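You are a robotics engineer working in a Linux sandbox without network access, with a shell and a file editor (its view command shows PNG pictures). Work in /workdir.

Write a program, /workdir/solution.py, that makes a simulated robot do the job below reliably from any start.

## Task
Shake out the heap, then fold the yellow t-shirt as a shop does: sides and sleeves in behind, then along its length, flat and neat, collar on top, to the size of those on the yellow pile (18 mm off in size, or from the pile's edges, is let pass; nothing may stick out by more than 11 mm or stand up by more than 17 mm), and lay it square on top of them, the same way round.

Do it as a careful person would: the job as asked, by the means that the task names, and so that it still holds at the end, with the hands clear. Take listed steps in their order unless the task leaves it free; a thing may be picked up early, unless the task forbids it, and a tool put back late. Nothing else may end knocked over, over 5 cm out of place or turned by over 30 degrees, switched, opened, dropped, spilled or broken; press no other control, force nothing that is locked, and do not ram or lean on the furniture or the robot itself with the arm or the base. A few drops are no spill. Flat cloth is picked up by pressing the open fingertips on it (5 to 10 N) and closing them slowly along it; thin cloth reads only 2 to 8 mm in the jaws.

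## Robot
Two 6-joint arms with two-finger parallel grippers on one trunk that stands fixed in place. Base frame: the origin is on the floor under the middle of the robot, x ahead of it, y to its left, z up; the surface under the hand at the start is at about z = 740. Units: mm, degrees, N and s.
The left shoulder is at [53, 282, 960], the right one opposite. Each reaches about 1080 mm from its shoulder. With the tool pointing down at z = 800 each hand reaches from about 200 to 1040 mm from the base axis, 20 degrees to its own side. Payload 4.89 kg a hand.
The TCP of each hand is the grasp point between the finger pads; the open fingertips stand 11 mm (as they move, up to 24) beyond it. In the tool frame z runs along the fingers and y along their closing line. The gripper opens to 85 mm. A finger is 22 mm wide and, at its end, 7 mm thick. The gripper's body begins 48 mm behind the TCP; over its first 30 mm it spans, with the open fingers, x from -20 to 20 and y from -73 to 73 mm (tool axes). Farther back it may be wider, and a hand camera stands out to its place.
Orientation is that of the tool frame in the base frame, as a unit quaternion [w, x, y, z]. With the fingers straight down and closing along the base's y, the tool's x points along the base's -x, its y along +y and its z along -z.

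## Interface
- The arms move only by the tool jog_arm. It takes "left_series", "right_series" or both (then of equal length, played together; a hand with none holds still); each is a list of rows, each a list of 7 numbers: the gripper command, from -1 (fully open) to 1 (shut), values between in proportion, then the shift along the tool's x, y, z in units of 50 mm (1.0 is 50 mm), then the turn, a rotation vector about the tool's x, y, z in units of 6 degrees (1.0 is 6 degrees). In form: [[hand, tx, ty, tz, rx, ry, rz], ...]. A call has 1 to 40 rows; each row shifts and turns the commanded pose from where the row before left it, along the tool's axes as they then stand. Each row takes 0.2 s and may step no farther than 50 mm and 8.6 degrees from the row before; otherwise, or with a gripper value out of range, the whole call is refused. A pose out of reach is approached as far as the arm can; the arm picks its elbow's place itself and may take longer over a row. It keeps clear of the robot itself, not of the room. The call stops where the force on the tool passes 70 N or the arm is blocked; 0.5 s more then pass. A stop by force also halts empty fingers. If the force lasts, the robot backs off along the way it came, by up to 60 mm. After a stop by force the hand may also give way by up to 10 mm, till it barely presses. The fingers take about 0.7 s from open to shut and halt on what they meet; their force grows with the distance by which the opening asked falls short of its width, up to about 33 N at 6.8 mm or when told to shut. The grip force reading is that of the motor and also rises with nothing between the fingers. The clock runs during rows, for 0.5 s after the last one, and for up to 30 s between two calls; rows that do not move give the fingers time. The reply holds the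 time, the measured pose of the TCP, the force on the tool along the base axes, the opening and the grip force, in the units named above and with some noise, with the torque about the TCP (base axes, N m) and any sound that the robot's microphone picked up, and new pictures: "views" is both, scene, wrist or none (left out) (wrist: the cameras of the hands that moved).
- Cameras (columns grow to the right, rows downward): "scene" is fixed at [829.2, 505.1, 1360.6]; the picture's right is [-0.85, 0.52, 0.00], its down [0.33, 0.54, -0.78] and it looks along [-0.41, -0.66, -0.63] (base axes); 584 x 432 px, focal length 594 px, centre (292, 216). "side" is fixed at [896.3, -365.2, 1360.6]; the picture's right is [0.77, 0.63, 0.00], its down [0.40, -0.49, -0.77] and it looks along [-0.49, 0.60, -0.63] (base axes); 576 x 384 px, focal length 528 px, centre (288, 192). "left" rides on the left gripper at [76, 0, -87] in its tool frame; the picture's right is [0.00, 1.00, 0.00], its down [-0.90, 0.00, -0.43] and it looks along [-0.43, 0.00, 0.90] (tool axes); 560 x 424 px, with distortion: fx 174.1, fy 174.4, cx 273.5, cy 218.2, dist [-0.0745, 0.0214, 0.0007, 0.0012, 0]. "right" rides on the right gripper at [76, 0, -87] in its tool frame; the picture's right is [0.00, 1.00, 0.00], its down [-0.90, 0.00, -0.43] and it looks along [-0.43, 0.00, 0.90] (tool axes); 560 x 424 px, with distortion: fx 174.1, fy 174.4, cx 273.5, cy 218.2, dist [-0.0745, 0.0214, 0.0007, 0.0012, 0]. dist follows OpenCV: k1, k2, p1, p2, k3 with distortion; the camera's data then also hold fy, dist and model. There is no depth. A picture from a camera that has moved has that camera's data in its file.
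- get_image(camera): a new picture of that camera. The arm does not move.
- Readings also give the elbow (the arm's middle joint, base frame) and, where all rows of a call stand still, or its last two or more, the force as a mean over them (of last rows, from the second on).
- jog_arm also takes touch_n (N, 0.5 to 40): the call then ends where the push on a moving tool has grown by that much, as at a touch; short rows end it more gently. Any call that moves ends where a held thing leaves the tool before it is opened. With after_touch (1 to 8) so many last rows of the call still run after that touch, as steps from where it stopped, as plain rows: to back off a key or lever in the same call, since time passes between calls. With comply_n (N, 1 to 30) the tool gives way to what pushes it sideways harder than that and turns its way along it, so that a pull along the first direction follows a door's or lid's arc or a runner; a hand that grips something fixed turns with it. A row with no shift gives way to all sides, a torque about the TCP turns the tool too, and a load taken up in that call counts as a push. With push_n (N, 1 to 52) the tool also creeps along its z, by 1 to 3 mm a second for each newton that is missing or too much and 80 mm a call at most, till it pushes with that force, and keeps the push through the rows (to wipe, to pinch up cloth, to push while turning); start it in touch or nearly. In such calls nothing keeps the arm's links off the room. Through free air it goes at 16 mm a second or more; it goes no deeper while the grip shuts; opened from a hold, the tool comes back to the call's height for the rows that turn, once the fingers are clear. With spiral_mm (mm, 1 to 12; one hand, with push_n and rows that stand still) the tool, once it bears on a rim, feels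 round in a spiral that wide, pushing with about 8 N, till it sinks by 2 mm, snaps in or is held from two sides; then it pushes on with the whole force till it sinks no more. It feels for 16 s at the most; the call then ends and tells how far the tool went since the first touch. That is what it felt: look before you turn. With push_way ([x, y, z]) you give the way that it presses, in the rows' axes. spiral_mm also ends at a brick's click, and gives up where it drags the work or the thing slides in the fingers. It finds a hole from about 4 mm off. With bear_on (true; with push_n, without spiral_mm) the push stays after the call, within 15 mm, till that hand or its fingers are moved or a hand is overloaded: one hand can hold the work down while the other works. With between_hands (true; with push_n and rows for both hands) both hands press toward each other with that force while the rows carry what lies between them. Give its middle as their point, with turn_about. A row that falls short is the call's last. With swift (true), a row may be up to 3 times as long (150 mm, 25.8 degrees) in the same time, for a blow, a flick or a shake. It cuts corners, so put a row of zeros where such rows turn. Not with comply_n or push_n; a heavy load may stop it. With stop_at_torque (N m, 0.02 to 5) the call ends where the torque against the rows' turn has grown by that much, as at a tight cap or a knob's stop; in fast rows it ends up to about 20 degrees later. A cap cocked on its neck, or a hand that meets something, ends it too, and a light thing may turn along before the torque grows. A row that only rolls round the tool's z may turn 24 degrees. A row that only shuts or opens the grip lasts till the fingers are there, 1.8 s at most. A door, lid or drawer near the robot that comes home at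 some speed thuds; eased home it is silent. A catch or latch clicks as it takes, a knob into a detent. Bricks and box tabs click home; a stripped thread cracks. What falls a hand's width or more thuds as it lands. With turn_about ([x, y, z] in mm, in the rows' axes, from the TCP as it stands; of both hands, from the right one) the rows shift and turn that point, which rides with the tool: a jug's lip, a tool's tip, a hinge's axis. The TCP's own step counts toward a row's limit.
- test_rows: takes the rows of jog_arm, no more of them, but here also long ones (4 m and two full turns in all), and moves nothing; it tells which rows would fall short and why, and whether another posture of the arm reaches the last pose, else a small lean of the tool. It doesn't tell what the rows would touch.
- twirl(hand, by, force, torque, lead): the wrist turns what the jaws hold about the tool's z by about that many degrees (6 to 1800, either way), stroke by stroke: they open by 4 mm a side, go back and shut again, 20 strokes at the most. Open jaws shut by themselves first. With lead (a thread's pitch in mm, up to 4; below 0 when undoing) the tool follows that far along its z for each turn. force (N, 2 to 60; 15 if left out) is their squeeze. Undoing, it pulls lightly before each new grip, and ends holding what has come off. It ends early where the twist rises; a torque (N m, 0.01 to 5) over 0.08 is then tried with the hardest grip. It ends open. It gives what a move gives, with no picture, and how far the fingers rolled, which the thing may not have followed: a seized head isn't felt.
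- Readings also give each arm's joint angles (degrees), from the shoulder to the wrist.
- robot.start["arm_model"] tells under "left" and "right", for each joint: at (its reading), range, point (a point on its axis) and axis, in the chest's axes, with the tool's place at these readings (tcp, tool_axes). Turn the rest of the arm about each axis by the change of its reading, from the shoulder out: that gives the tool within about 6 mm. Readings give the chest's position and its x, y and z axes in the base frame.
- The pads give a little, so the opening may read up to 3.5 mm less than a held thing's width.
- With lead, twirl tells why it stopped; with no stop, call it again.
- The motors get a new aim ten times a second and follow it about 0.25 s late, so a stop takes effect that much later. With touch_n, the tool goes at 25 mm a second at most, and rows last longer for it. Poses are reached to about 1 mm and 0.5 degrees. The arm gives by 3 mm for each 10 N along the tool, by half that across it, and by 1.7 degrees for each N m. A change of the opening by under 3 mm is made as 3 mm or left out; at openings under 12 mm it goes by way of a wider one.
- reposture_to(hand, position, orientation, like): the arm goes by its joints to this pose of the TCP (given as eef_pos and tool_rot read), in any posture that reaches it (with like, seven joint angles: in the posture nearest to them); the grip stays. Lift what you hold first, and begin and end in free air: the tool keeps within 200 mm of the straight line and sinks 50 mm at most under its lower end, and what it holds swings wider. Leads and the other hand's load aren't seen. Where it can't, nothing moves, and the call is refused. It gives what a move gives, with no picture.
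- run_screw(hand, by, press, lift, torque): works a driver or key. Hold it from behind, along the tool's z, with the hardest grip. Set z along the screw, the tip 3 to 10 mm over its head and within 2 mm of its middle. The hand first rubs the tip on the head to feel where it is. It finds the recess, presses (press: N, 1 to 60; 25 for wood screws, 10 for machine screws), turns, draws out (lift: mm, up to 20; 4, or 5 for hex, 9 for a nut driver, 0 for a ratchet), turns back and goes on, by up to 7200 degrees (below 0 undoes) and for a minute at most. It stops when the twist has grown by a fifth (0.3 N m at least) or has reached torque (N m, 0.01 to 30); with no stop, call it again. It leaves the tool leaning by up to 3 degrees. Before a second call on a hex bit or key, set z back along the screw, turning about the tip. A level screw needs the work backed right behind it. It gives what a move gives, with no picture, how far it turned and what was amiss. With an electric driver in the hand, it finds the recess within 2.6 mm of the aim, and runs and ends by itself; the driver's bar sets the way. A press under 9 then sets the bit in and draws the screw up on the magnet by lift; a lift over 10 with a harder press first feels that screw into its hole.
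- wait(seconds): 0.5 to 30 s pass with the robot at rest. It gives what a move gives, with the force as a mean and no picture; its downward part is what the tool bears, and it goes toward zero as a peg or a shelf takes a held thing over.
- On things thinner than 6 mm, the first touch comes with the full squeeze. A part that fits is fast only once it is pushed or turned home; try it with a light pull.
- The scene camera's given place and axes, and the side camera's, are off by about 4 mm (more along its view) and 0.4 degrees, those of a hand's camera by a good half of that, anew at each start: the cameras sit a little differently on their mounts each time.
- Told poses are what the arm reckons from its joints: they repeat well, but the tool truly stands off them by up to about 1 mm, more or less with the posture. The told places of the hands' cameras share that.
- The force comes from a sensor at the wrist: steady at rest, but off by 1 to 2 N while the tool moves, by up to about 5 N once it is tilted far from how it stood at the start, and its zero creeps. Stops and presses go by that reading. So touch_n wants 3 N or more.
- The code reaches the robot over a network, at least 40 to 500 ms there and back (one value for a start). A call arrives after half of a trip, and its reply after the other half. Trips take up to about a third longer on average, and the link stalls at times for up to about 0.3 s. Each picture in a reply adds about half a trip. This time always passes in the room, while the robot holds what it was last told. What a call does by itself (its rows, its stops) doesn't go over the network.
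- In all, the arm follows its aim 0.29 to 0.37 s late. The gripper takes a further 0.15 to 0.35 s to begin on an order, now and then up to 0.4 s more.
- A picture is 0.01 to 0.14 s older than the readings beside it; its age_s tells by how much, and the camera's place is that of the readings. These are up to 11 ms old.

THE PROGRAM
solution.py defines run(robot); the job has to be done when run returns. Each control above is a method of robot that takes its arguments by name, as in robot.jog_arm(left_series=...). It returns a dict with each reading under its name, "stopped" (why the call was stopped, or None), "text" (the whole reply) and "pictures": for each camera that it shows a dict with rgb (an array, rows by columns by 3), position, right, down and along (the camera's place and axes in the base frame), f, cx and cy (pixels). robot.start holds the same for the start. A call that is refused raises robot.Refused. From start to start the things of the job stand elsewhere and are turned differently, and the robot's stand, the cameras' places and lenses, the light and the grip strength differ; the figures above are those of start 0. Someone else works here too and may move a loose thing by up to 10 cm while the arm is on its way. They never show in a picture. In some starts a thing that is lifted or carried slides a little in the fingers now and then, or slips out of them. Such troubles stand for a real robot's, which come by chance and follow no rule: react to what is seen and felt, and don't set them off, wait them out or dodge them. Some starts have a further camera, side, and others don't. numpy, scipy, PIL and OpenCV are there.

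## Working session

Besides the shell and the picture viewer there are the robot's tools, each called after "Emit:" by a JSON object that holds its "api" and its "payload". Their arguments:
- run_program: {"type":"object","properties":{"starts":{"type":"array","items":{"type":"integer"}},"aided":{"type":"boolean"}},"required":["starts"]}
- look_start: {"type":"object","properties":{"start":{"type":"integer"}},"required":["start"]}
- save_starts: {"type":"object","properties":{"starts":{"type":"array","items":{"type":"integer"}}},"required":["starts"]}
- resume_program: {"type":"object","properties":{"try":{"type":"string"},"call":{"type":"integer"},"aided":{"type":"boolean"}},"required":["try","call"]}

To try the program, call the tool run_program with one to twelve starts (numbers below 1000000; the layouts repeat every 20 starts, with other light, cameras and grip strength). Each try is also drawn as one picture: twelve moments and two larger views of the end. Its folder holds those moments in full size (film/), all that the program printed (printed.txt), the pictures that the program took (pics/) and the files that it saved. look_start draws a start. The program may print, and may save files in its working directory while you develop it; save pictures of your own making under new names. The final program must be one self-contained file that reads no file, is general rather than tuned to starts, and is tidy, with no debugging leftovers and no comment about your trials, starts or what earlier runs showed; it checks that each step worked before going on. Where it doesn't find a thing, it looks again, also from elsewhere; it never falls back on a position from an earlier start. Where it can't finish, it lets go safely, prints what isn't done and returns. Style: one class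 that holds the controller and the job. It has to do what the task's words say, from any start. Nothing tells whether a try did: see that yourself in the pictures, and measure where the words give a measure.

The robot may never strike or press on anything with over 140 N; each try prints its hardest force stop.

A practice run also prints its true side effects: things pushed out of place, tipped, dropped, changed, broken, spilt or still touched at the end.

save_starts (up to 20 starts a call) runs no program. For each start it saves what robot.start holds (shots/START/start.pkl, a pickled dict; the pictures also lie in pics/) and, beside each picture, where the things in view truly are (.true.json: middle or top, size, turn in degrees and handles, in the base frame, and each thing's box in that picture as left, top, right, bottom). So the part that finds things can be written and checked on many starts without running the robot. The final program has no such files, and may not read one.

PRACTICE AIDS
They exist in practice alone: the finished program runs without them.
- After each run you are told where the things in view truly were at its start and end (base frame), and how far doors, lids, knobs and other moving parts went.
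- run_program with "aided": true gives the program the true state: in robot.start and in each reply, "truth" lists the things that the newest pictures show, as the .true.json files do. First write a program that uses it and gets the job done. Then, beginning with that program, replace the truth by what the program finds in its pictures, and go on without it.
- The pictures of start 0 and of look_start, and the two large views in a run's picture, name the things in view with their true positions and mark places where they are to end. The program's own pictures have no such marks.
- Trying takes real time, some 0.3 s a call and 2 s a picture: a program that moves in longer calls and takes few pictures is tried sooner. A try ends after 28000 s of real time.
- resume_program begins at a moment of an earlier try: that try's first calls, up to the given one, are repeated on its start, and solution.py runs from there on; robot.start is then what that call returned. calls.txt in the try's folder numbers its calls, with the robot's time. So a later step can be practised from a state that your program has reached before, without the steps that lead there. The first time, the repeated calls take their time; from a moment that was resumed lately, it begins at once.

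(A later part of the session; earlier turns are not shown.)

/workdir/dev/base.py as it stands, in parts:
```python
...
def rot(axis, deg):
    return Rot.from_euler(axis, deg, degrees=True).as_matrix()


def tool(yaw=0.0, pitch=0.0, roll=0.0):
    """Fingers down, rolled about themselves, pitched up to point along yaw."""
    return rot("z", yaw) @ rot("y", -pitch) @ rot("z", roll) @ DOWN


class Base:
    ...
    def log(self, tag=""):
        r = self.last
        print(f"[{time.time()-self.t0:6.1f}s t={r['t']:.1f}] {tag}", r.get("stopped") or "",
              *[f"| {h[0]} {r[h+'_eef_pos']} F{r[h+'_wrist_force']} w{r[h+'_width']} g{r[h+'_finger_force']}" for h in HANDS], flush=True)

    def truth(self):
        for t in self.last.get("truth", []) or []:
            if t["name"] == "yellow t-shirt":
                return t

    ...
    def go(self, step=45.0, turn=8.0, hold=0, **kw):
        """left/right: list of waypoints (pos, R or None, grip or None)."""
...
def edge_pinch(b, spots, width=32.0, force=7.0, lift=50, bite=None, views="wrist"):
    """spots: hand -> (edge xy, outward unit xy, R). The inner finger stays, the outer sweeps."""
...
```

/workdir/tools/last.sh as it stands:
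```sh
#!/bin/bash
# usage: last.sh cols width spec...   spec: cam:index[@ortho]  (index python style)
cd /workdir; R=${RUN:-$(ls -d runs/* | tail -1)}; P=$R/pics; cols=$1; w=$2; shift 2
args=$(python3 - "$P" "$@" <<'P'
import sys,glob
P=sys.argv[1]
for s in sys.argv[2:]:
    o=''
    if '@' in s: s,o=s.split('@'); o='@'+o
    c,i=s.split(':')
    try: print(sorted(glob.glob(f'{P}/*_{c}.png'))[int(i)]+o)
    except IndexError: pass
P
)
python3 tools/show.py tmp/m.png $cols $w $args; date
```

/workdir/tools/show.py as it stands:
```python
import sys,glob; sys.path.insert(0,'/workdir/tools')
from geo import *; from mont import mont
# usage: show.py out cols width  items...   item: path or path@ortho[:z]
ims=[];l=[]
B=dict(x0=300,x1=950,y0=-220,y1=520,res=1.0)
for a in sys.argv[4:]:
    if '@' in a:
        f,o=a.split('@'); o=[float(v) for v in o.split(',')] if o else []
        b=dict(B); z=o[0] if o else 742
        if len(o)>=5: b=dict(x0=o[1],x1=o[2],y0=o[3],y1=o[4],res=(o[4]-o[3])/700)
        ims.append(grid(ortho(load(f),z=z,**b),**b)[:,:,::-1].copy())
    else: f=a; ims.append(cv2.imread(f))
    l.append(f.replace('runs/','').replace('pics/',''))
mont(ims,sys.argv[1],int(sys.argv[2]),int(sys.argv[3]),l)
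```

View /workdir/tmp/m.png

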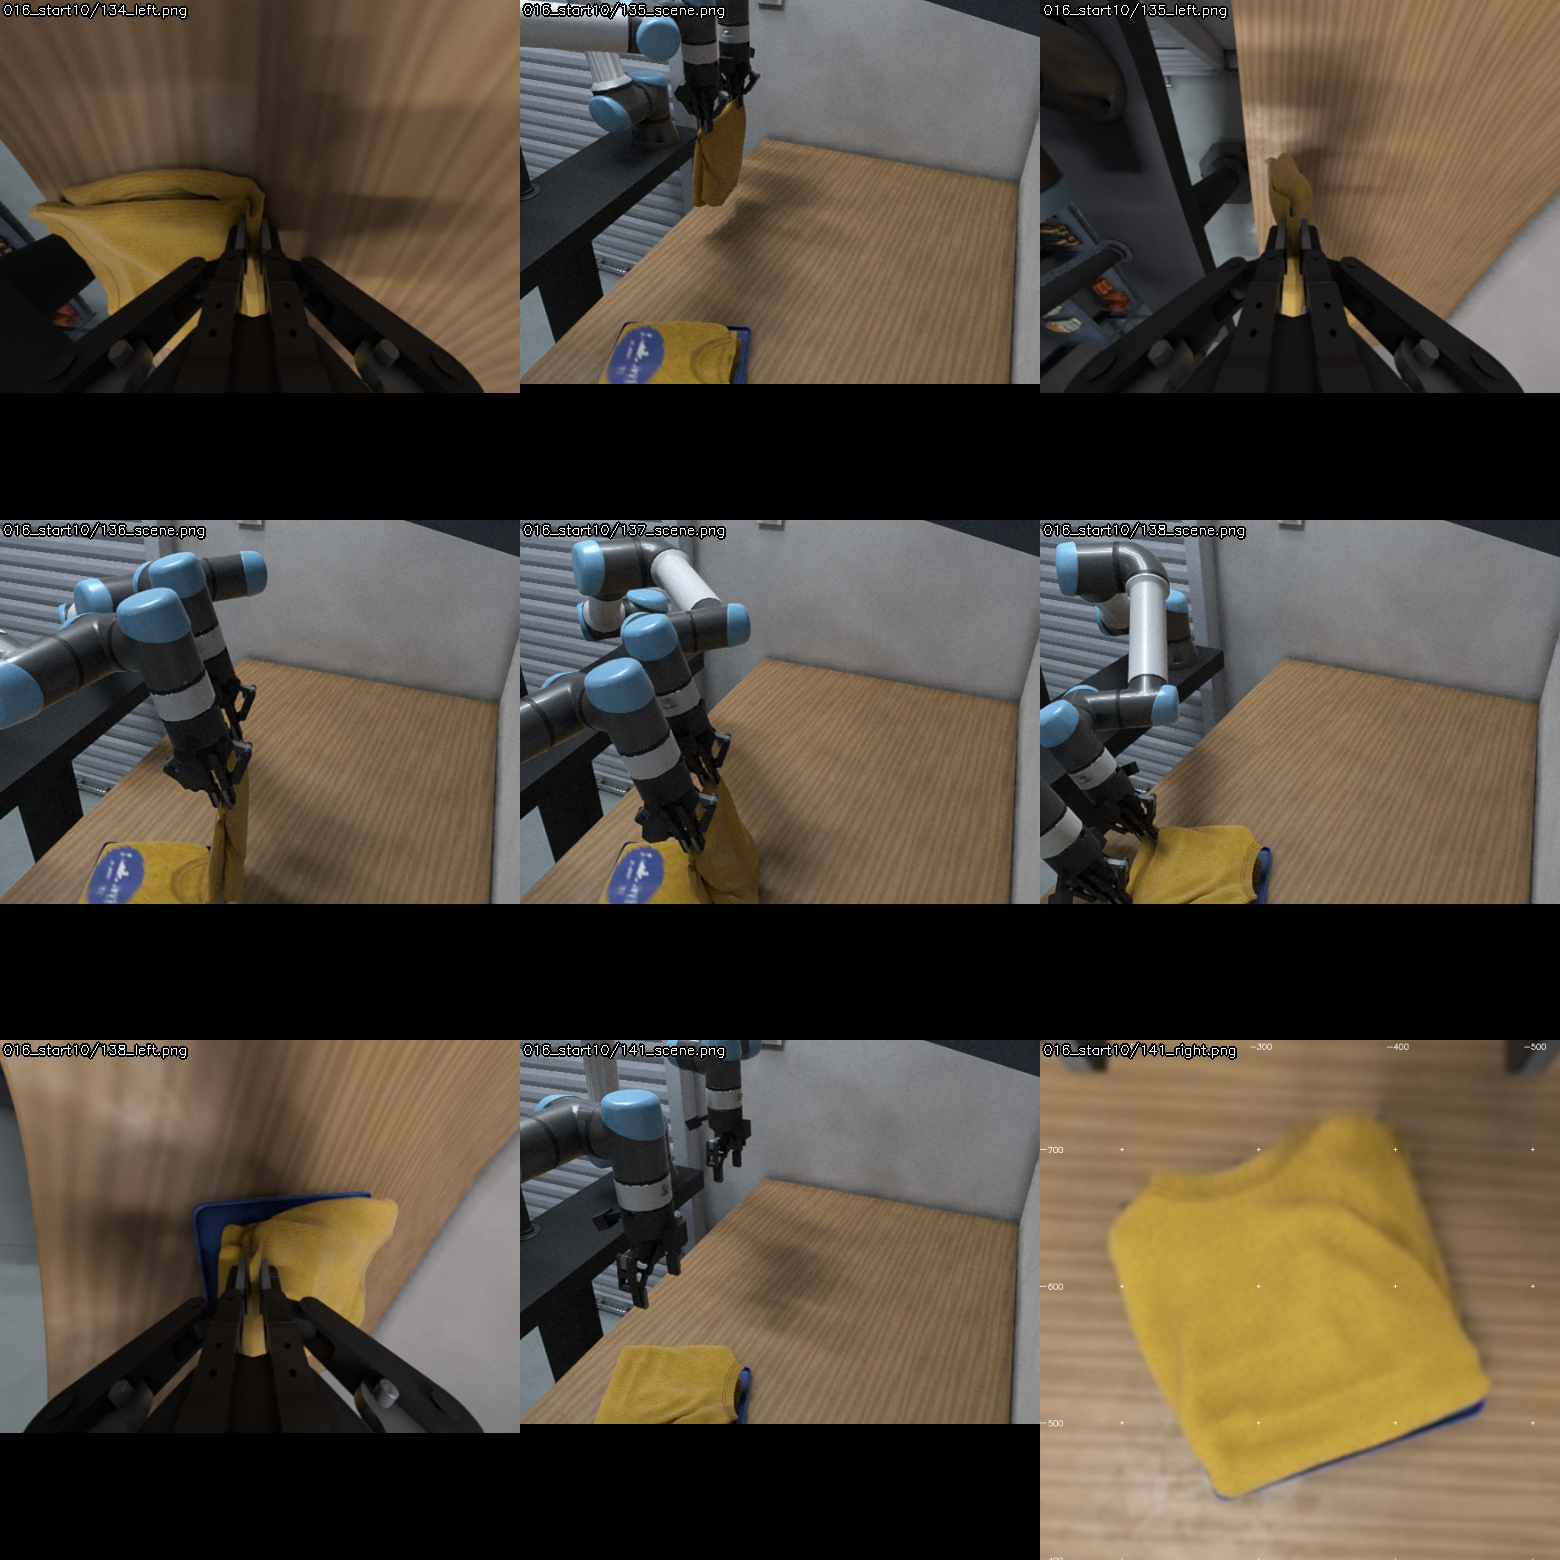

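```bash
cd /workdir; cat dev/e4.py dev/e5.py | grep -v "^$" | cut -c1-220; python3 tools/show.py tmp/m.png 4 400 runs/005_start10/pics/037_scene.png runs/005_start10/pics/037_left.png@ runs/006_start10/pics/046_scene.png runs/006_start10/pics/046_left.png runs/006_start10/pics/050_left.png@ runs/007_start10/pics/055_left.png@ runs/007_start10/pics/059_left.png runs/008_start10/pics/056_left.png@ runs/008_start10/pics/061_scene.png runs/008_start10/pics/061_left.png runs/008_start10/pics/065_left.png@ runs/009_start10/pics/068_left.png@
```

```text
def run(robot):
    b = Base(robot)
    b.log("start")
    oc = np.array(b.truth()["own_corners"])
    hr, hl = oc[0, :2], oc[1, :2]
    RL, RR = tool(0, 0, -90), tool(0, 0, 90)
    b.pinch({"left": (hl + [-14, -20], RL), "right": (hr + [-14, 20], RR)})
    d = np.linalg.norm(b.pos("left") - b.pos("right")); c = 190
    def both(x, z, p=0):
        return ([x, c + d / 2, z], tool(0, p, -90)), ([x, c - d / 2, z], tool(0, p, 90))
    def seq(*w):
        w = [both(*a) for a in w]
        return dict(left=[a[0] for a in w], right=[a[1] for a in w])
    b.go(**seq((740, 900), (560, 1300, 10)), views="both", hold=1)
    b.log("up"); print(b.truth())
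    pl, pr = b.pos("left"), b.pos("right")
    s = [[0, 0, 0], [70, 0, 50], [-60, 0, -20], [70, 0, 50], [-60, 0, -20], [0, 0, 0], [0, 0, 0], [0, 0, 0]]
    b.play({"left": [(pl + a, b.ori("left"), 1) for a in s], "right": [(pr + a, b.ori("right"), 1) for a in s]}, swift=True, views="both"); b.log("shaken"); print(b.truth())
    b.go(**seq((340, 1260), (400, 1180), (780, 810), (850, 772)), views="both"); b.log("laid"); print(b.truth())
    b.go(left=(None, None, 0.2), right=(None, None, 0.2), views="wrist")
    b.go(left=[(b.pos("left") + [10, 0, 80],), ([620, 330, 1120], tool(), -1)], right=[(b.pos("right") + [10, 0, 80],), ([620, 50, 1120], tool(), -1)], views="both"); b.log("look"); print(b.truth())
def run(robot):
    b = Base(robot)
    b.go(left=([620, 330, 1120], tool(), -1), right=([620, 50, 1120], tool(), -1), views="wrist"); b.log("look")
    b.go(left=([520, 400, 900], tool(), -1), right=([520, -20, 900], tool(), -1), views="wrist"); b.log("look")
    b.go(left=([520, 300, 1000], tool(), -1), right=([600, -330, 960], tool(), -1), views="wrist"); b.log("look")
```

View /workdir/tmp/m.png

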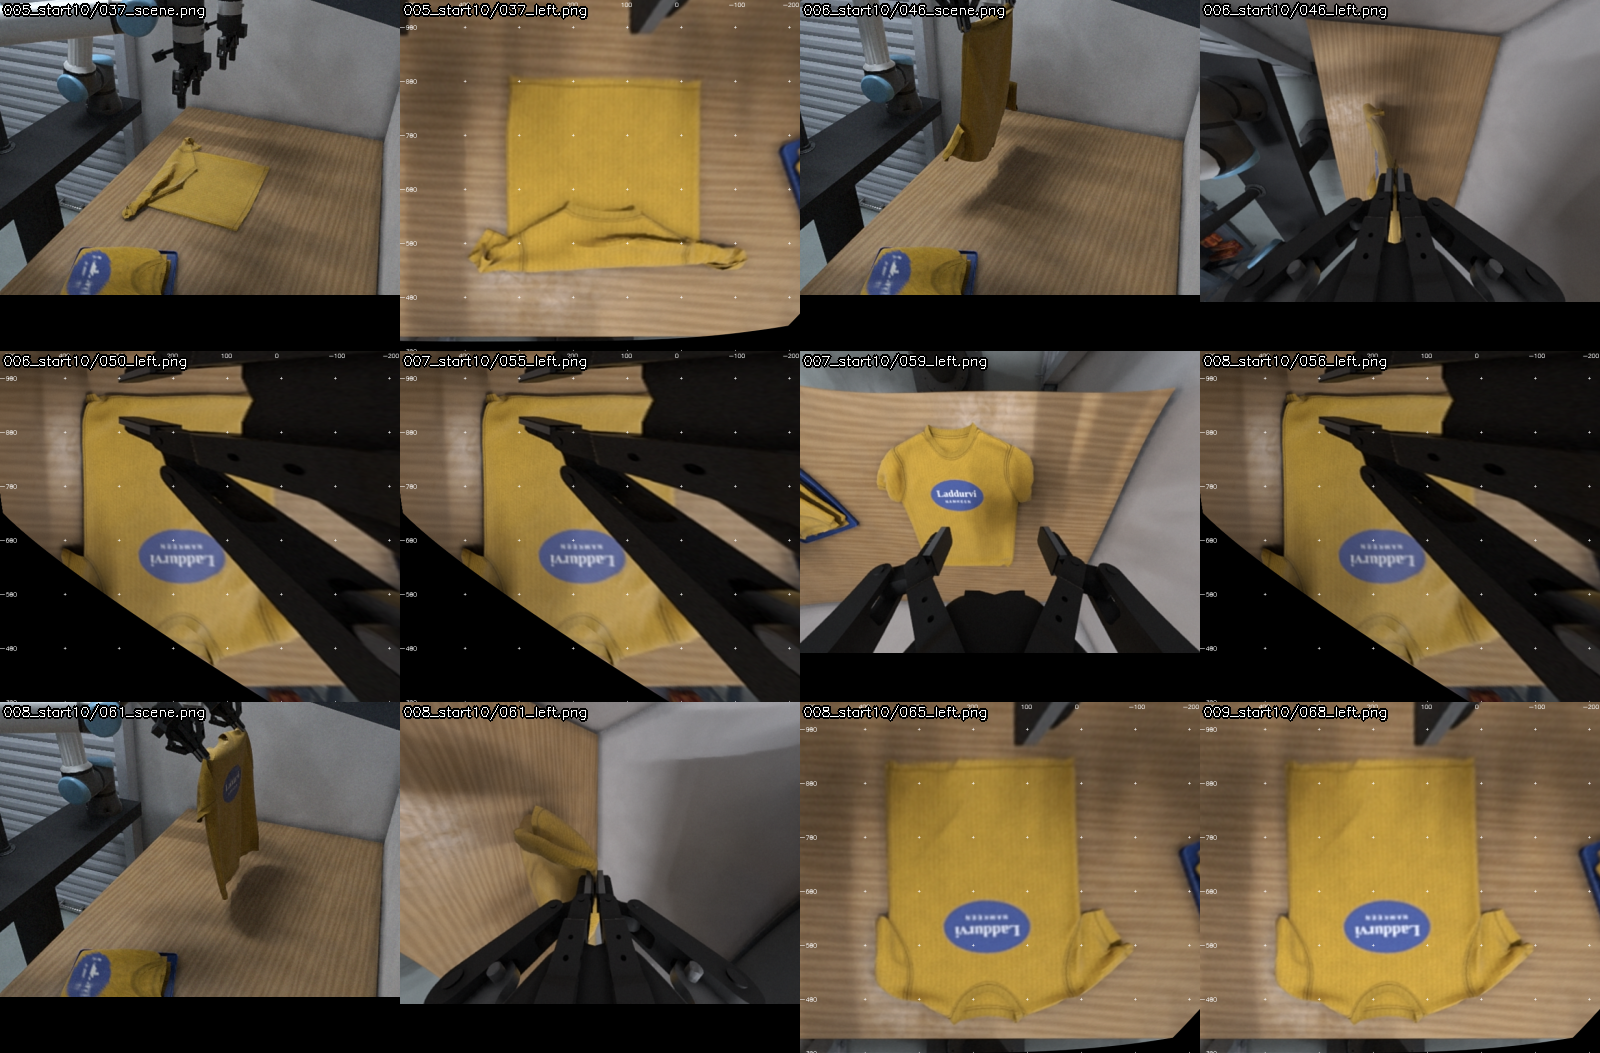

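View /workdir/runs/008_start10/film.png

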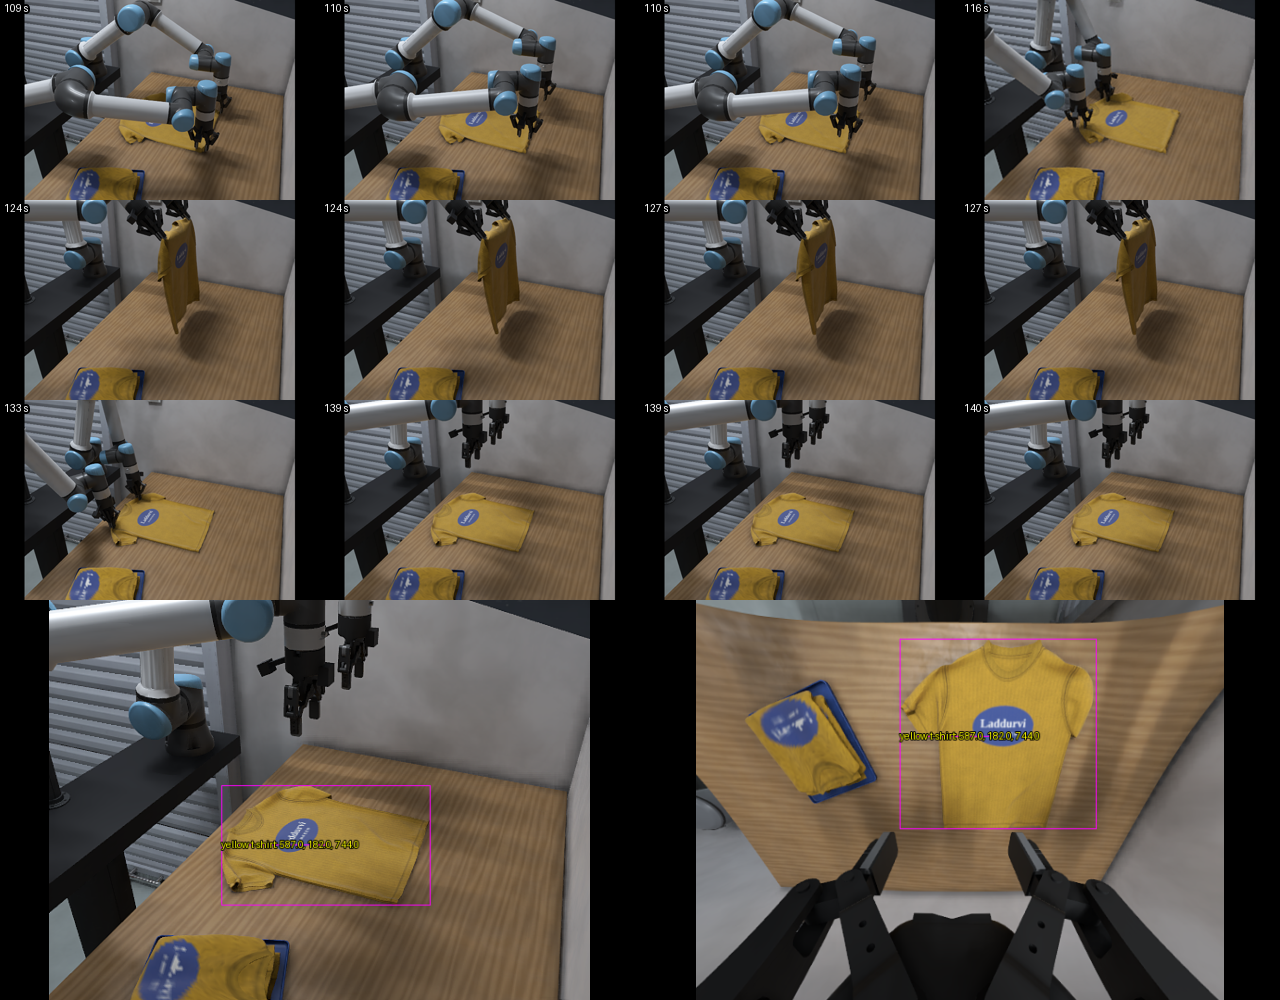

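```bash
cd /workdir; cat > dev/e13.py <<'E'

def run(robot):
    b = Base(robot)
    Rr = tool(0, 0, 90)
    b.go(left=([500, 450, 1050], tool(), 0), right=([560, 170, 900], Rr, 0))
    Tr = tool(0, -6, 90)
    edge_pinch(b, {"right": ([583, 176], [1, 0], Tr)}, width=44, bite=36)
    def one(c, yaw, s, z, pitch=0):
        a = rot("z", yaw)
        return ([*(np.array(c) + (a @ [s, 0, 0])[:2]), z], tool(yaw, pitch, 90))
    def seq(*w):
        return dict(right=[one(*a) for a in w])
    c0 = [547, 176]; P = [588, -332]; Y = 20
    b.go(**seq((c0, 0, -10, 820), (c0, 0, -90, 950), (c0, 0, -100, 1060)), step=35, views="both"); b.log("up"); print(b.truth())
    b.go(**seq((P, Y, 120, 1060, 15)), step=40, hold=2, views="both"); b.log("over"); print(b.truth())
    b.go(**seq((P, Y, 110, 1020, 15), (P, Y, 50, 965, 20)), step=25, views="both"); b.log("half"); print(b.truth())
    b.go(**seq((P, Y, -50, 860, 25), (P, Y, -94, 818, 30)), step=25, views="both"); b.log("laid"); print(b.truth())
    b.go(right=(None, None, 0.1)); b.log("open")
    b.go(**seq((P, Y, -125, 850, 25), (P, Y, -130, 900, 10)), step=20)
    b.go(right=([600, -332, 1050], tool(), -1), views="both"); b.log("look"); print(b.truth())
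E
cat dev/base.py dev/e13.py > solution.py
```

```text
(no output)
```

Emit:
{"api": "resume_program", "payload": {"try": "014_start10", "call": 87, "aided": true}}

```text
start 10: the program ran to its end; ended at 292 s after 10 calls; force stops 0; side effects: none; picture: runs/017_start10/film.png
truly, at the start (base frame, mm): yellow t-shirt middle [609.0, 40.0, 775.0], its own corners (two of the hem, then the upper outer ends) [[690.0, 35.0, 742.0], [614.0, 17.0, 741.0], [592.0, 138.0, 741.0], [670.0, -33.0, 744.0]], the middle of its top edge [518.0, 93.0, 741.0], 17% lying open; folded yellow t-shirt middle [588.0, -332.0, 775.0], turned -70.0 degrees; folded yellow t-shirt middle [597.0, -321.0, 754.0], turned -72.0 degrees; t-shirt tray middle [592.0, -328.0, 746.0], turned -71.0 degrees
truly, at the end (base frame, mm): yellow t-shirt middle [615.0, -314.0, 807.0], its own corners (two of the hem, then the upper outer ends) [[665.0, -330.0, 795.0], [685.0, -221.0, 791.0], [581.0, -332.0, 791.0], [737.0, -360.0, 766.0]], the middle of its top edge [669.0, -296.0, 787.0], 24% lying open; folded yellow t-shirt middle [588.0, -332.0, 775.0], turned -70.0 degrees; folded yellow t-shirt middle [597.0, -321.0, 754.0], turned -72.0 degrees; t-shirt tray middle [592.0, -328.0, 746.0], turned -71.0 degrees
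0.4] w43.3 g0.1 | r [447.5, 176.4, 1057.9] F[-0.4, 0.0, -0.9] w4.1 g31.2
{'name': 'yellow t-shirt', 'centre': [450.0, 172.0, 917.0], 'corners': [[372.0, 158.0, 843.0], [467.0, 42.0, 810.0], [516.0, 220.0, 996.0], [417.0, 242.0, 816.0]], 'top_z': 1055.0, 'own_corners': [[379.0, 147.0, 795.0], [420.0, 213.0, 795.0], [417.0, 177.0, 969.0], [467.0, 55.0, 814.0]], 'lies_open': 0.14, 'neck': [394.0, 171.0, 829.0]}
[  66.4s t=277.8] over  | l [500.8, 450.3, 1050.0] F[0.6, 0.5, -0.6] w43.3 g0.1 | r [700.8, -290.8, 1060.0] F[-1.3, 0.0, -1.3] w4.1 g30.9
{'name': 'yellow t-shirt', 'centre': [709.0, -288.0, 916.0], 'corners': [[632.0, -318.0, 843.0], [704.0, -385.0, 913.0], [786.0, -287.0, 820.0], [705.0, -201.0, 995.0]], 'top_z': 1057.0, 'own_corners': [[659.0, -325.0, 792.0], [680.0, -235.0, 786.0], [680.0, -300.0, 971.0], [750.0, -356.0, 802.0]], 'lies_open': 0.12, 'neck': [651.0, -310.0, 836.0]}
[  78.4s t=280.2] half  | l [500.8, 450.3, 1050.0] F[0.5, 0.5, -0.5] w43.3 g0.1 | r [635.5, -315.3, 965.4] F[-1.3, 0.5, -0.7] w4.1 g30.5
{'name': 'yellow t-shirt', 'centre': [680.0, -297.0, 841.0], 'corners': [[633.0, -215.0, 871.0], [621.0, -387.0, 826.0], [762.0, -387.0, 747.0], [764.0, -254.0, 760.0]], 'top_z': 964.0, 'own_corners': [[666.0, -327.0, 791.0], [680.0, -231.0, 772.0], [636.0, -311.0, 867.0], [752.0, -359.0, 754.0]], 'lies_open': 0.14, 'neck': [679.0, -292.0, 791.0]}
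[  95.3s t=283.3] laid  | l [500.8, 450.3, 1049.9] F[0.2, 0.3, -0.4] w43.3 g0.0 | r [500.8, -364.6, 817.2] F[-1.0, 0.4, -1.1] w4.1 g31.1
{'name': 'yellow t-shirt', 'centre': [614.0, -315.0, 807.0], 'corners': [[492.0, -259.0, 811.0], [533.0, -396.0, 805.0], [745.0, -372.0, 758.0], [669.0, -207.0, 802.0]], 'top_z': 856.0, 'own_corners': [[664.0, -330.0, 796.0], [685.0, -222.0, 792.0], [581.0, -332.0, 791.0], [736.0, -360.0, 767.0]], 'lies_open': 0.24, 'neck': [669.0, -296.0, 787.0]}
[ 105.6s t=285.4] open  | l [500.7, 450.4, 1050.0] F[0.2, 0.4, -0.2] w43.3 g0.0 | r [500.4, -364.8, 817.1] F[-1.7, 0.2, -1.1] w38.1 g0.0
[ 111.5s t=291.3] look  | l [500.9, 450.4, 1049.9] F[0.4, 0.7, -0.1] w43.3 g0.1 | r [599.7, -331.8, 1050.5] F[-0.7, 0.1, -0.2] w85.1 g0.0
{'name': 'yellow t-shirt', 'centre': [615.0, -314.0, 807.0], 'corners': [[491.0, -259.0, 809.0], [522.0, -392.0, 796.0], [742.0, -379.0, 760.0], [669.0, -206.0, 802.0]], 'top_z': 854.0, 'own_corners': [[665.0, -330.0, 795.0], [685.0, -221.0, 791.0], [581.0, -332.0, 791.0], [737.0, -360.0, 766.0]], 'lies_open': 0.24, 'neck': [669.0, -296.0, 787.0]}
```

```bash
cd /workdir; ls runs/017_start10/pics | grep png | tr '\n' ' '; tools/last.sh 3 520 right:1 scene:1 right:2 scene:2 scene:3 scene:4 right:5 scene:-1 right:-1@800,400,780,-520,-140
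```

```text
131_left.png 131_right.png 131_scene.png 134_right.png 135_right.png 135_scene.png 136_right.png 136_scene.png 137_right.png 137_scene.png 138_right.png 138_scene.png 141_right.png 141_scene.png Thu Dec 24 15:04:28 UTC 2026
```

View /workdir/tmp/m.png

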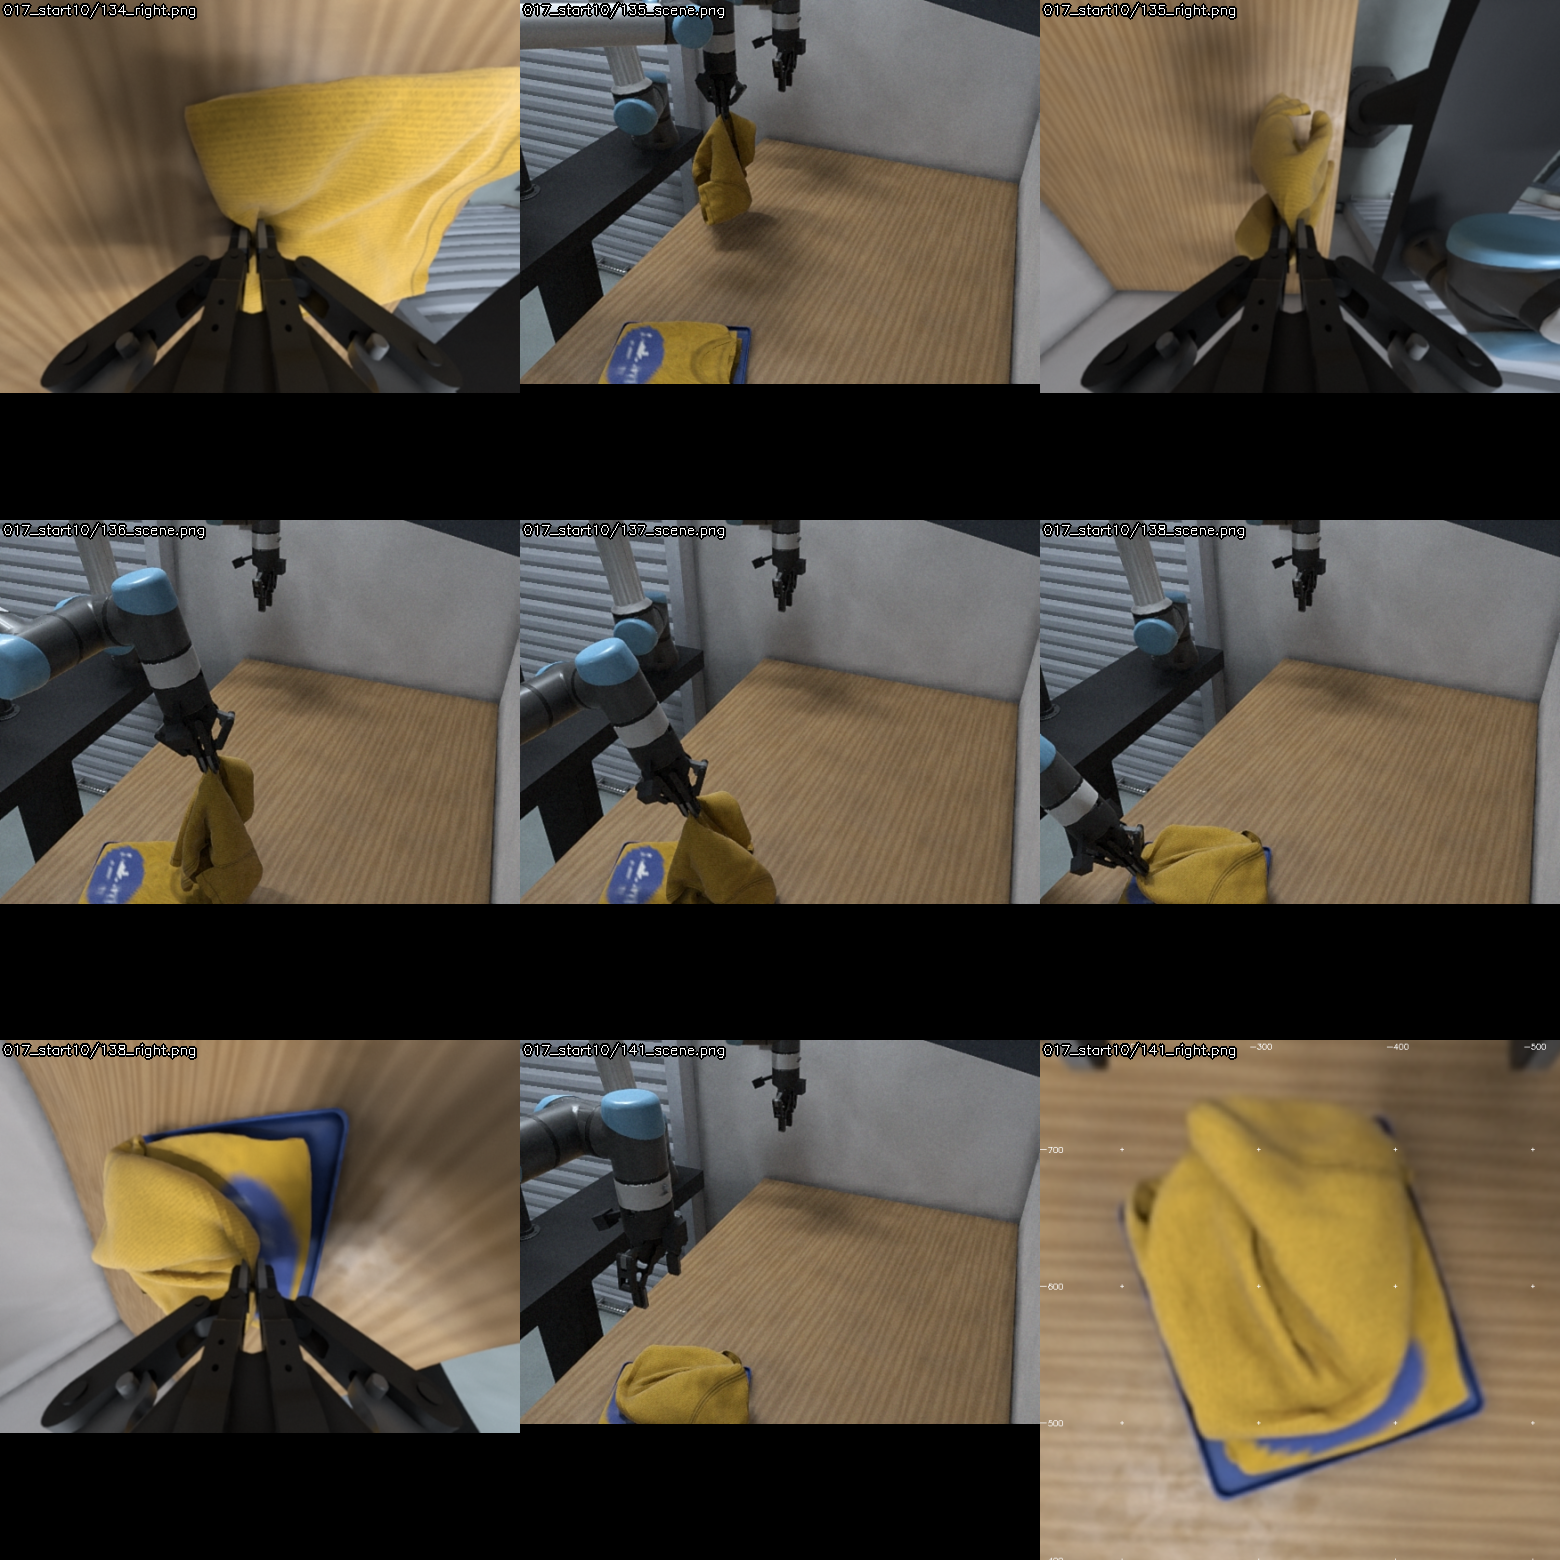

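```bash
cd /workdir; cat dev/e2.py dev/e3.py | grep -v "^$" | cut -c1-240; cut -c1-200 runs/004_start4/printed.txt | grep -v "^{" | tail -22; cut -c1-200 runs/005_start10/printed.txt | grep -v "^{"| tail -22
```

```text
SGN = {"left": 1, "right": -1}
OTHER = {"left": "right", "right": "left"}
def side(h, pitch=75, roll=0, yaw=70):
    return tool(-SGN[h] * yaw, pitch, roll)
def take_lowest(b, h):
    o = OTHER[h]
    b.snap(h)
    oc = np.array(b.truth_of["own_corners"])
    k = int(np.argmin(oc[:, 2])); p = oc[k] + [0, 0, 12]
    print("lowest", k, oc.tolist(), b.truth_of["neck"])
    R = side(h)
    b.go(**{h: (p - 150 * R[:, 2], R, -1)}, views="wrist"); b.log("near")
    p = np.array(b.truth()["own_corners"])[k] + [0, 0, 12]
    b.go(**{h: (p + 8 * R[:, 2], R, -1)}, step=40, views="wrist"); b.log("at")
    b.go(**{h: (None, None, 1)}); b.log("shut")
def run(robot):
    b = Base(robot)
    def snap(c):
        r = robot.get_image(camera=c)
        b.truth_of = [t for t in r["truth"] if t["name"] == "yellow t-shirt"][0]
    b.snap = snap
    c = np.array(b.truth()["centre"])
    b.go(left=([c[0], c[1], 960], tool()), right=([500, -330, 1050], side("right")))
    b.go(left=([c[0], c[1], 825],), step=45); b.log("down")
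    b.go(left=(None, None, 1.0)); b.log("shut")
    b.go(left=[([c[0], c[1], 1000],), ([560, 100, 1320], side("left", 40))]); b.log("up")
    take_lowest(b, "right")
    b.go(left=(None, None, -1.0)); b.log("open")
    b.go(left=[([520, 330, 1320],), ([480, 420, 1000], side("left"))], right=[([560, 0, 1150],), ([560, 60, 1520], side("right", 60))], hold=2); b.log("swap")
    take_lowest(b, "left")
    d = np.linalg.norm(b.pos("left") - b.pos("right")); print("span", d)
    c0 = (b.pos("left") + b.pos("right")) / 2
    c1 = np.array([600, 130, 1200]); L, Rr = [], []
    for a in np.linspace(0, 1, 5)[1:]:
        u = np.array([0, np.sin(a * np.pi / 2), -np.cos(a * np.pi / 2)]); c = c0 + (c1 - c0) * a
        L.append((c + u * (d - 15) / 2, side("left", 75 - 30 * a))); Rr.append((c - u * (d - 15) / 2, side("right", 60 - 15 * a)))
    b.go(left=L, right=Rr, hold=2, views="both"); b.log("level"); print(b.truth())
    yl, yr = b.pos("left")[1], b.pos("right")[1]
    b.go(left=[([780, yl, 1060],), ([450, yl, 830],)], right=[([780, yr, 1060],), ([450, yr, 830],)], views="both"); b.log("laid")
    b.go(left=(None, None, -1.0), right=(None, None, -1.0))
    b.go(left=[([450, yl + 30, 900],), ([620, 300, 1150], tool())], right=[([450, yr - 30, 900],), ([620, -50, 1150], tool())], views="both"); b.log("look"); print(b.truth())
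def run(robot):
    b = Base(robot)
    b.log("start")
    b.go(left=(None, None, -1.0)); b.log("open")
    b.go(left=[(b.pos("left") + [0, 20, 80],), ([700, 240, 900], tool())], views="wrist"); print(b.truth())
    s1 = np.array(b.truth()["own_corners"][2][:2])
    b.pinch({"left": (s1 + [-18, -18], tool(0, 0, 0))})
    d = 440
    b.go(left=[(b.pos("left") + [0, 0, 100],), ([620, 370, 1230], side("left", 30))], right=[(b.pos("right") + [0, 0, 60],), ([620, 370 - d, 1230], side("right", 30))], views="both", hold=2)
    b.log("up"); print(b.truth())
    for k in range(3):
        b.go(right=(b.pos("right") + [0, -12, 0],), hold=2); b.log("stretch"); print(b.last["right_mean force"], b.last["left_mean force"])
    pl, pr = b.pos("left"), b.pos("right")
    pl[1] -= 5; pr[1] += 5
    seq = [[0, 0, 0], [60, 0, 70], [-60, 0, -20], [60, 0, 70], [-60, 0, -20], [0, 0, 0], [0, 0, 0], [0, 0, 0]]
    b.play({"left": [(pl + s, b.ori("left"), 1) for s in seq], "right": [(pr + s, b.ori("right"), 1) for s in seq]}, swift=True, views="both"); b.log("shaken"); print(b.truth())
    yl, yr = pl[1], pr[1]
    b.go(left=[([870, yl, 1130], side("left", 20, 0, 45)), ([460, yl, 785],)], right=[([870, yr, 1130], side("right", 20, 0, 45)), ([460, yr, 785],)], views="both"); b.log("laid"); print(b.truth())
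    b.go(left=(None, None, 0.0), right=(None, None, 0.0))
    b.go(left=[([460, yl + 10, 900],), ([640, 300, 1120], tool(), -1)], right=[([460, yr - 10, 900],), ([640, 0, 1120], tool(), -1)], views="both"); b.log("look"); print(b.truth())
[   6.4s t=5.0] down  | l [577.1, 59.9, 825.3] F[0.2, 0.1, -0.2] w85.1 g0.0 | r [499.9, -330.1, 1050.0] F[0.6, 3.6, 2.0] w85.1 g0.0
[  31.3s t=8.6] shut  | l [576.8, 59.9, 825.5] F[-0.4, -0.4, -0.2] w9.2 g20.8 | r [499.8, -330.1, 1050.0] F[0.5, 3.4, 2.0] w85.1 g0.0
[  60.3s t=12.4] up  | l [560.7, 100.3, 1320.2] F[0.5, -0.4, -2.9] w8.7 g19.6 | r [499.9, -330.1, 1050.0] F[1.2, 3.1, 2.0] w85.1 g0.1
lowest 3 [[514.0, 66.0, 1091.0], [576.0, 88.0, 1176.0], [581.0, -24.0, 1121.0], [559.0, 142.0, 1010.0]] [604.0, -23.0, 1120.0]
[  80.4s t=15.1] near  | l [560.6, 100.3, 1319.9] F[0.5, -0.5, -3.0] w8.7 g20.1 | r [508.6, 6.0, 1061.8] F[0.8, 2.4, 1.9] w85.1 g0.1
[  92.3s t=16.7] at  | l [560.6, 100.4, 1319.8] F[0.7, 0.1, -2.9] w8.7 g20.2 | r [565.3, 148.3, 1020.2] F[1.0, 3.2, 2.5] w85.1 g0.1
[ 110.4s t=19.2] shut  | l [560.7, 100.1, 1319.8] F[0.8, -0.3, -3.0] w8.7 g19.9 | r [565.4, 148.3, 1020.0] F[1.2, 2.6, 2.3] w2.3 g21.1
[ 132.6s t=21.0] open  | l [560.7, 100.1, 1319.7] F[1.0, -0.3, -2.4] w84.9 g0.2 | r [565.5, 148.2, 1019.9] F[0.6, 2.8, 2.3] w2.3 g20.7
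[ 157.9s t=25.1] swap stopped in row 14 (left hand): the arm was blocked (forearm on something outside); the commanded pose is now the measured one | l [494.5, 374.2, 1130.0] F[0.5, 0.2, -3.5] w84.9 g
lowest 1 [[627.0, -15.0, 1055.0], [601.0, -2.0, 884.0], [598.0, 66.0, 897.0], [564.0, 67.0, 1375.0]] [525.0, 38.0, 1136.0]
[ 170.6s t=27.4] near  | l [551.0, 133.1, 935.2] F[0.6, 0.0, -2.9] w84.9 g0.1 | r [558.4, 37.6, 1379.8] F[1.0, 2.7, 1.2] w2.3 g21.5
[ 181.3s t=29.1] at  | l [606.6, -9.2, 895.4] F[1.0, -0.2, -3.6] w84.9 g0.0 | r [558.3, 37.5, 1379.7] F[0.7, 2.5, 1.0] w2.3 g20.9
[ 215.1s t=35.0] shut  | l [606.8, -9.4, 895.3] F[0.6, 0.1, -3.6] w3.7 g3.8 | r [558.3, 37.8, 1379.6] F[0.4, 3.0, 1.0] w2.3 g20.9
span 489.00570548818746
[ 246.7s t=38.8] level  | l [600.1, 367.1, 1199.9] F[0.5, -0.6, -3.4] w3.7 g3.5 | r [600.5, -107.2, 1200.3] F[0.6, 1.8, 1.8] w2.3 g20.8
[ 274.3s t=42.8] laid  | l [449.2, 367.4, 830.3] F[0.3, -0.2, -3.0] w3.7 g2.9 | r [450.2, -106.6, 829.6] F[0.8, 1.3, 2.0] w2.3 g20.6
[ 291.3s t=48.5] look  | l [621.0, 299.2, 1149.4] F[-0.6, 0.7, -0.3] w85.1 g0.1 | r [619.9, -49.7, 1149.2] F[0.0, -0.4, -0.1] w84.9 g0.0
[  46.5s t=52.3] above  | l [721.4, 222.8, 768.1] F[0.0, 0.7, -0.1] w40.3 g0.1 | r [451.0, -115.9, 829.6] F[-1.6, -1.5, -1.2] w3.3 g13.0
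[ 111.1s t=60.9] pinched  | l [722.0, 222.6, 766.7] F[-1.2, 1.6, 6.9] w4.1 g10.5 | r [450.6, -115.9, 829.8] F[-1.8, -1.4, -1.2] w3.3 g13.1
t: 60.9
left_eef_pos: [722.0, 222.6, 766.7]
left_tool_rot: [0.002, -0.003, 1.0, 0.0]
left_wrist_force: [-1.2, 1.6, 6.9]
left_mean force: [-0.86, 1.25, 6.82]
left_ft_torque: [-0.14, 0.12, 0.0]
left_width: 4.1
left_finger_force: 10.5
left_joint angles: [5.4, 42.6, 0.0, 89.9, 132.7, 90.0, 5.8]
left_elb
[ 138.8s t=65.0] up  | l [621.9, 371.0, 1226.9] F[0.4, 0.5, -1.4] w4.1 g10.2 | r [621.2, -68.8, 1229.2] F[-1.4, -0.9, -1.0] w3.3 g12.6
[ 150.8s t=67.0] stretch  | l [621.8, 370.9, 1226.9] F[0.4, 0.6, -1.4] w4.1 g10.2 | r [620.6, -81.0, 1228.6] F[-1.4, -0.6, -0.9] w3.3 g12.3
[-1.59, -0.65, -0.77] [0.54, 0.58, -1.46]
[ 160.3s t=68.6] stretch  | l [621.8, 370.9, 1226.9] F[0.4, 0.6, -1.4] w4.1 g10.4 | r [621.2, -93.0, 1229.6] F[-1.4, -0.3, -0.5] w3.3 g13.1
[-1.43, -0.49, -0.62] [0.54, 0.53, -1.44]
[ 167.9s t=70.1] stretch  | l [621.8, 370.9, 1226.9] F[0.6, 0.2, -1.3] w4.1 g9.8 | r [620.8, -105.0, 1229.2] F[-1.2, -0.5, -1.0] w3.3 g12.5
[-1.14, -0.5, -1.03] [0.55, 0.36, -1.42]
[ 186.5s t=73.0] shaken  | l [621.6, 366.1, 1226.1] F[0.2, 0.9, -0.7] w4.1 g10.3 | r [621.4, -99.9, 1228.9] F[-1.5, -0.9, -1.2] w3.3 g12.3
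[ 218.5s t=78.0] laid  | l [461.2, 364.6, 785.0] F[0.8, 1.0, -0.5] w4.1 g10.1 | r [458.4, -98.6, 785.6] F[-0.4, -0.2, -0.9] w3.0 g12.6
[ 235.6s t=83.2] look  | l [639.8, 301.0, 1119.2] F[-0.3, 1.2, 0.0] w85.1 g0.0 | r [639.3, 0.9, 1120.1] F[-0.3, -0.3, -0.2] w85.1 g0.0
```

```bash
cd /workdir; python3 tools/show.py tmp/m.png 5 320 $(for s in $(seq 0 19); do ls shots/$s/pics/*_right.png | head -1; done)
```

```text
(no output)
```

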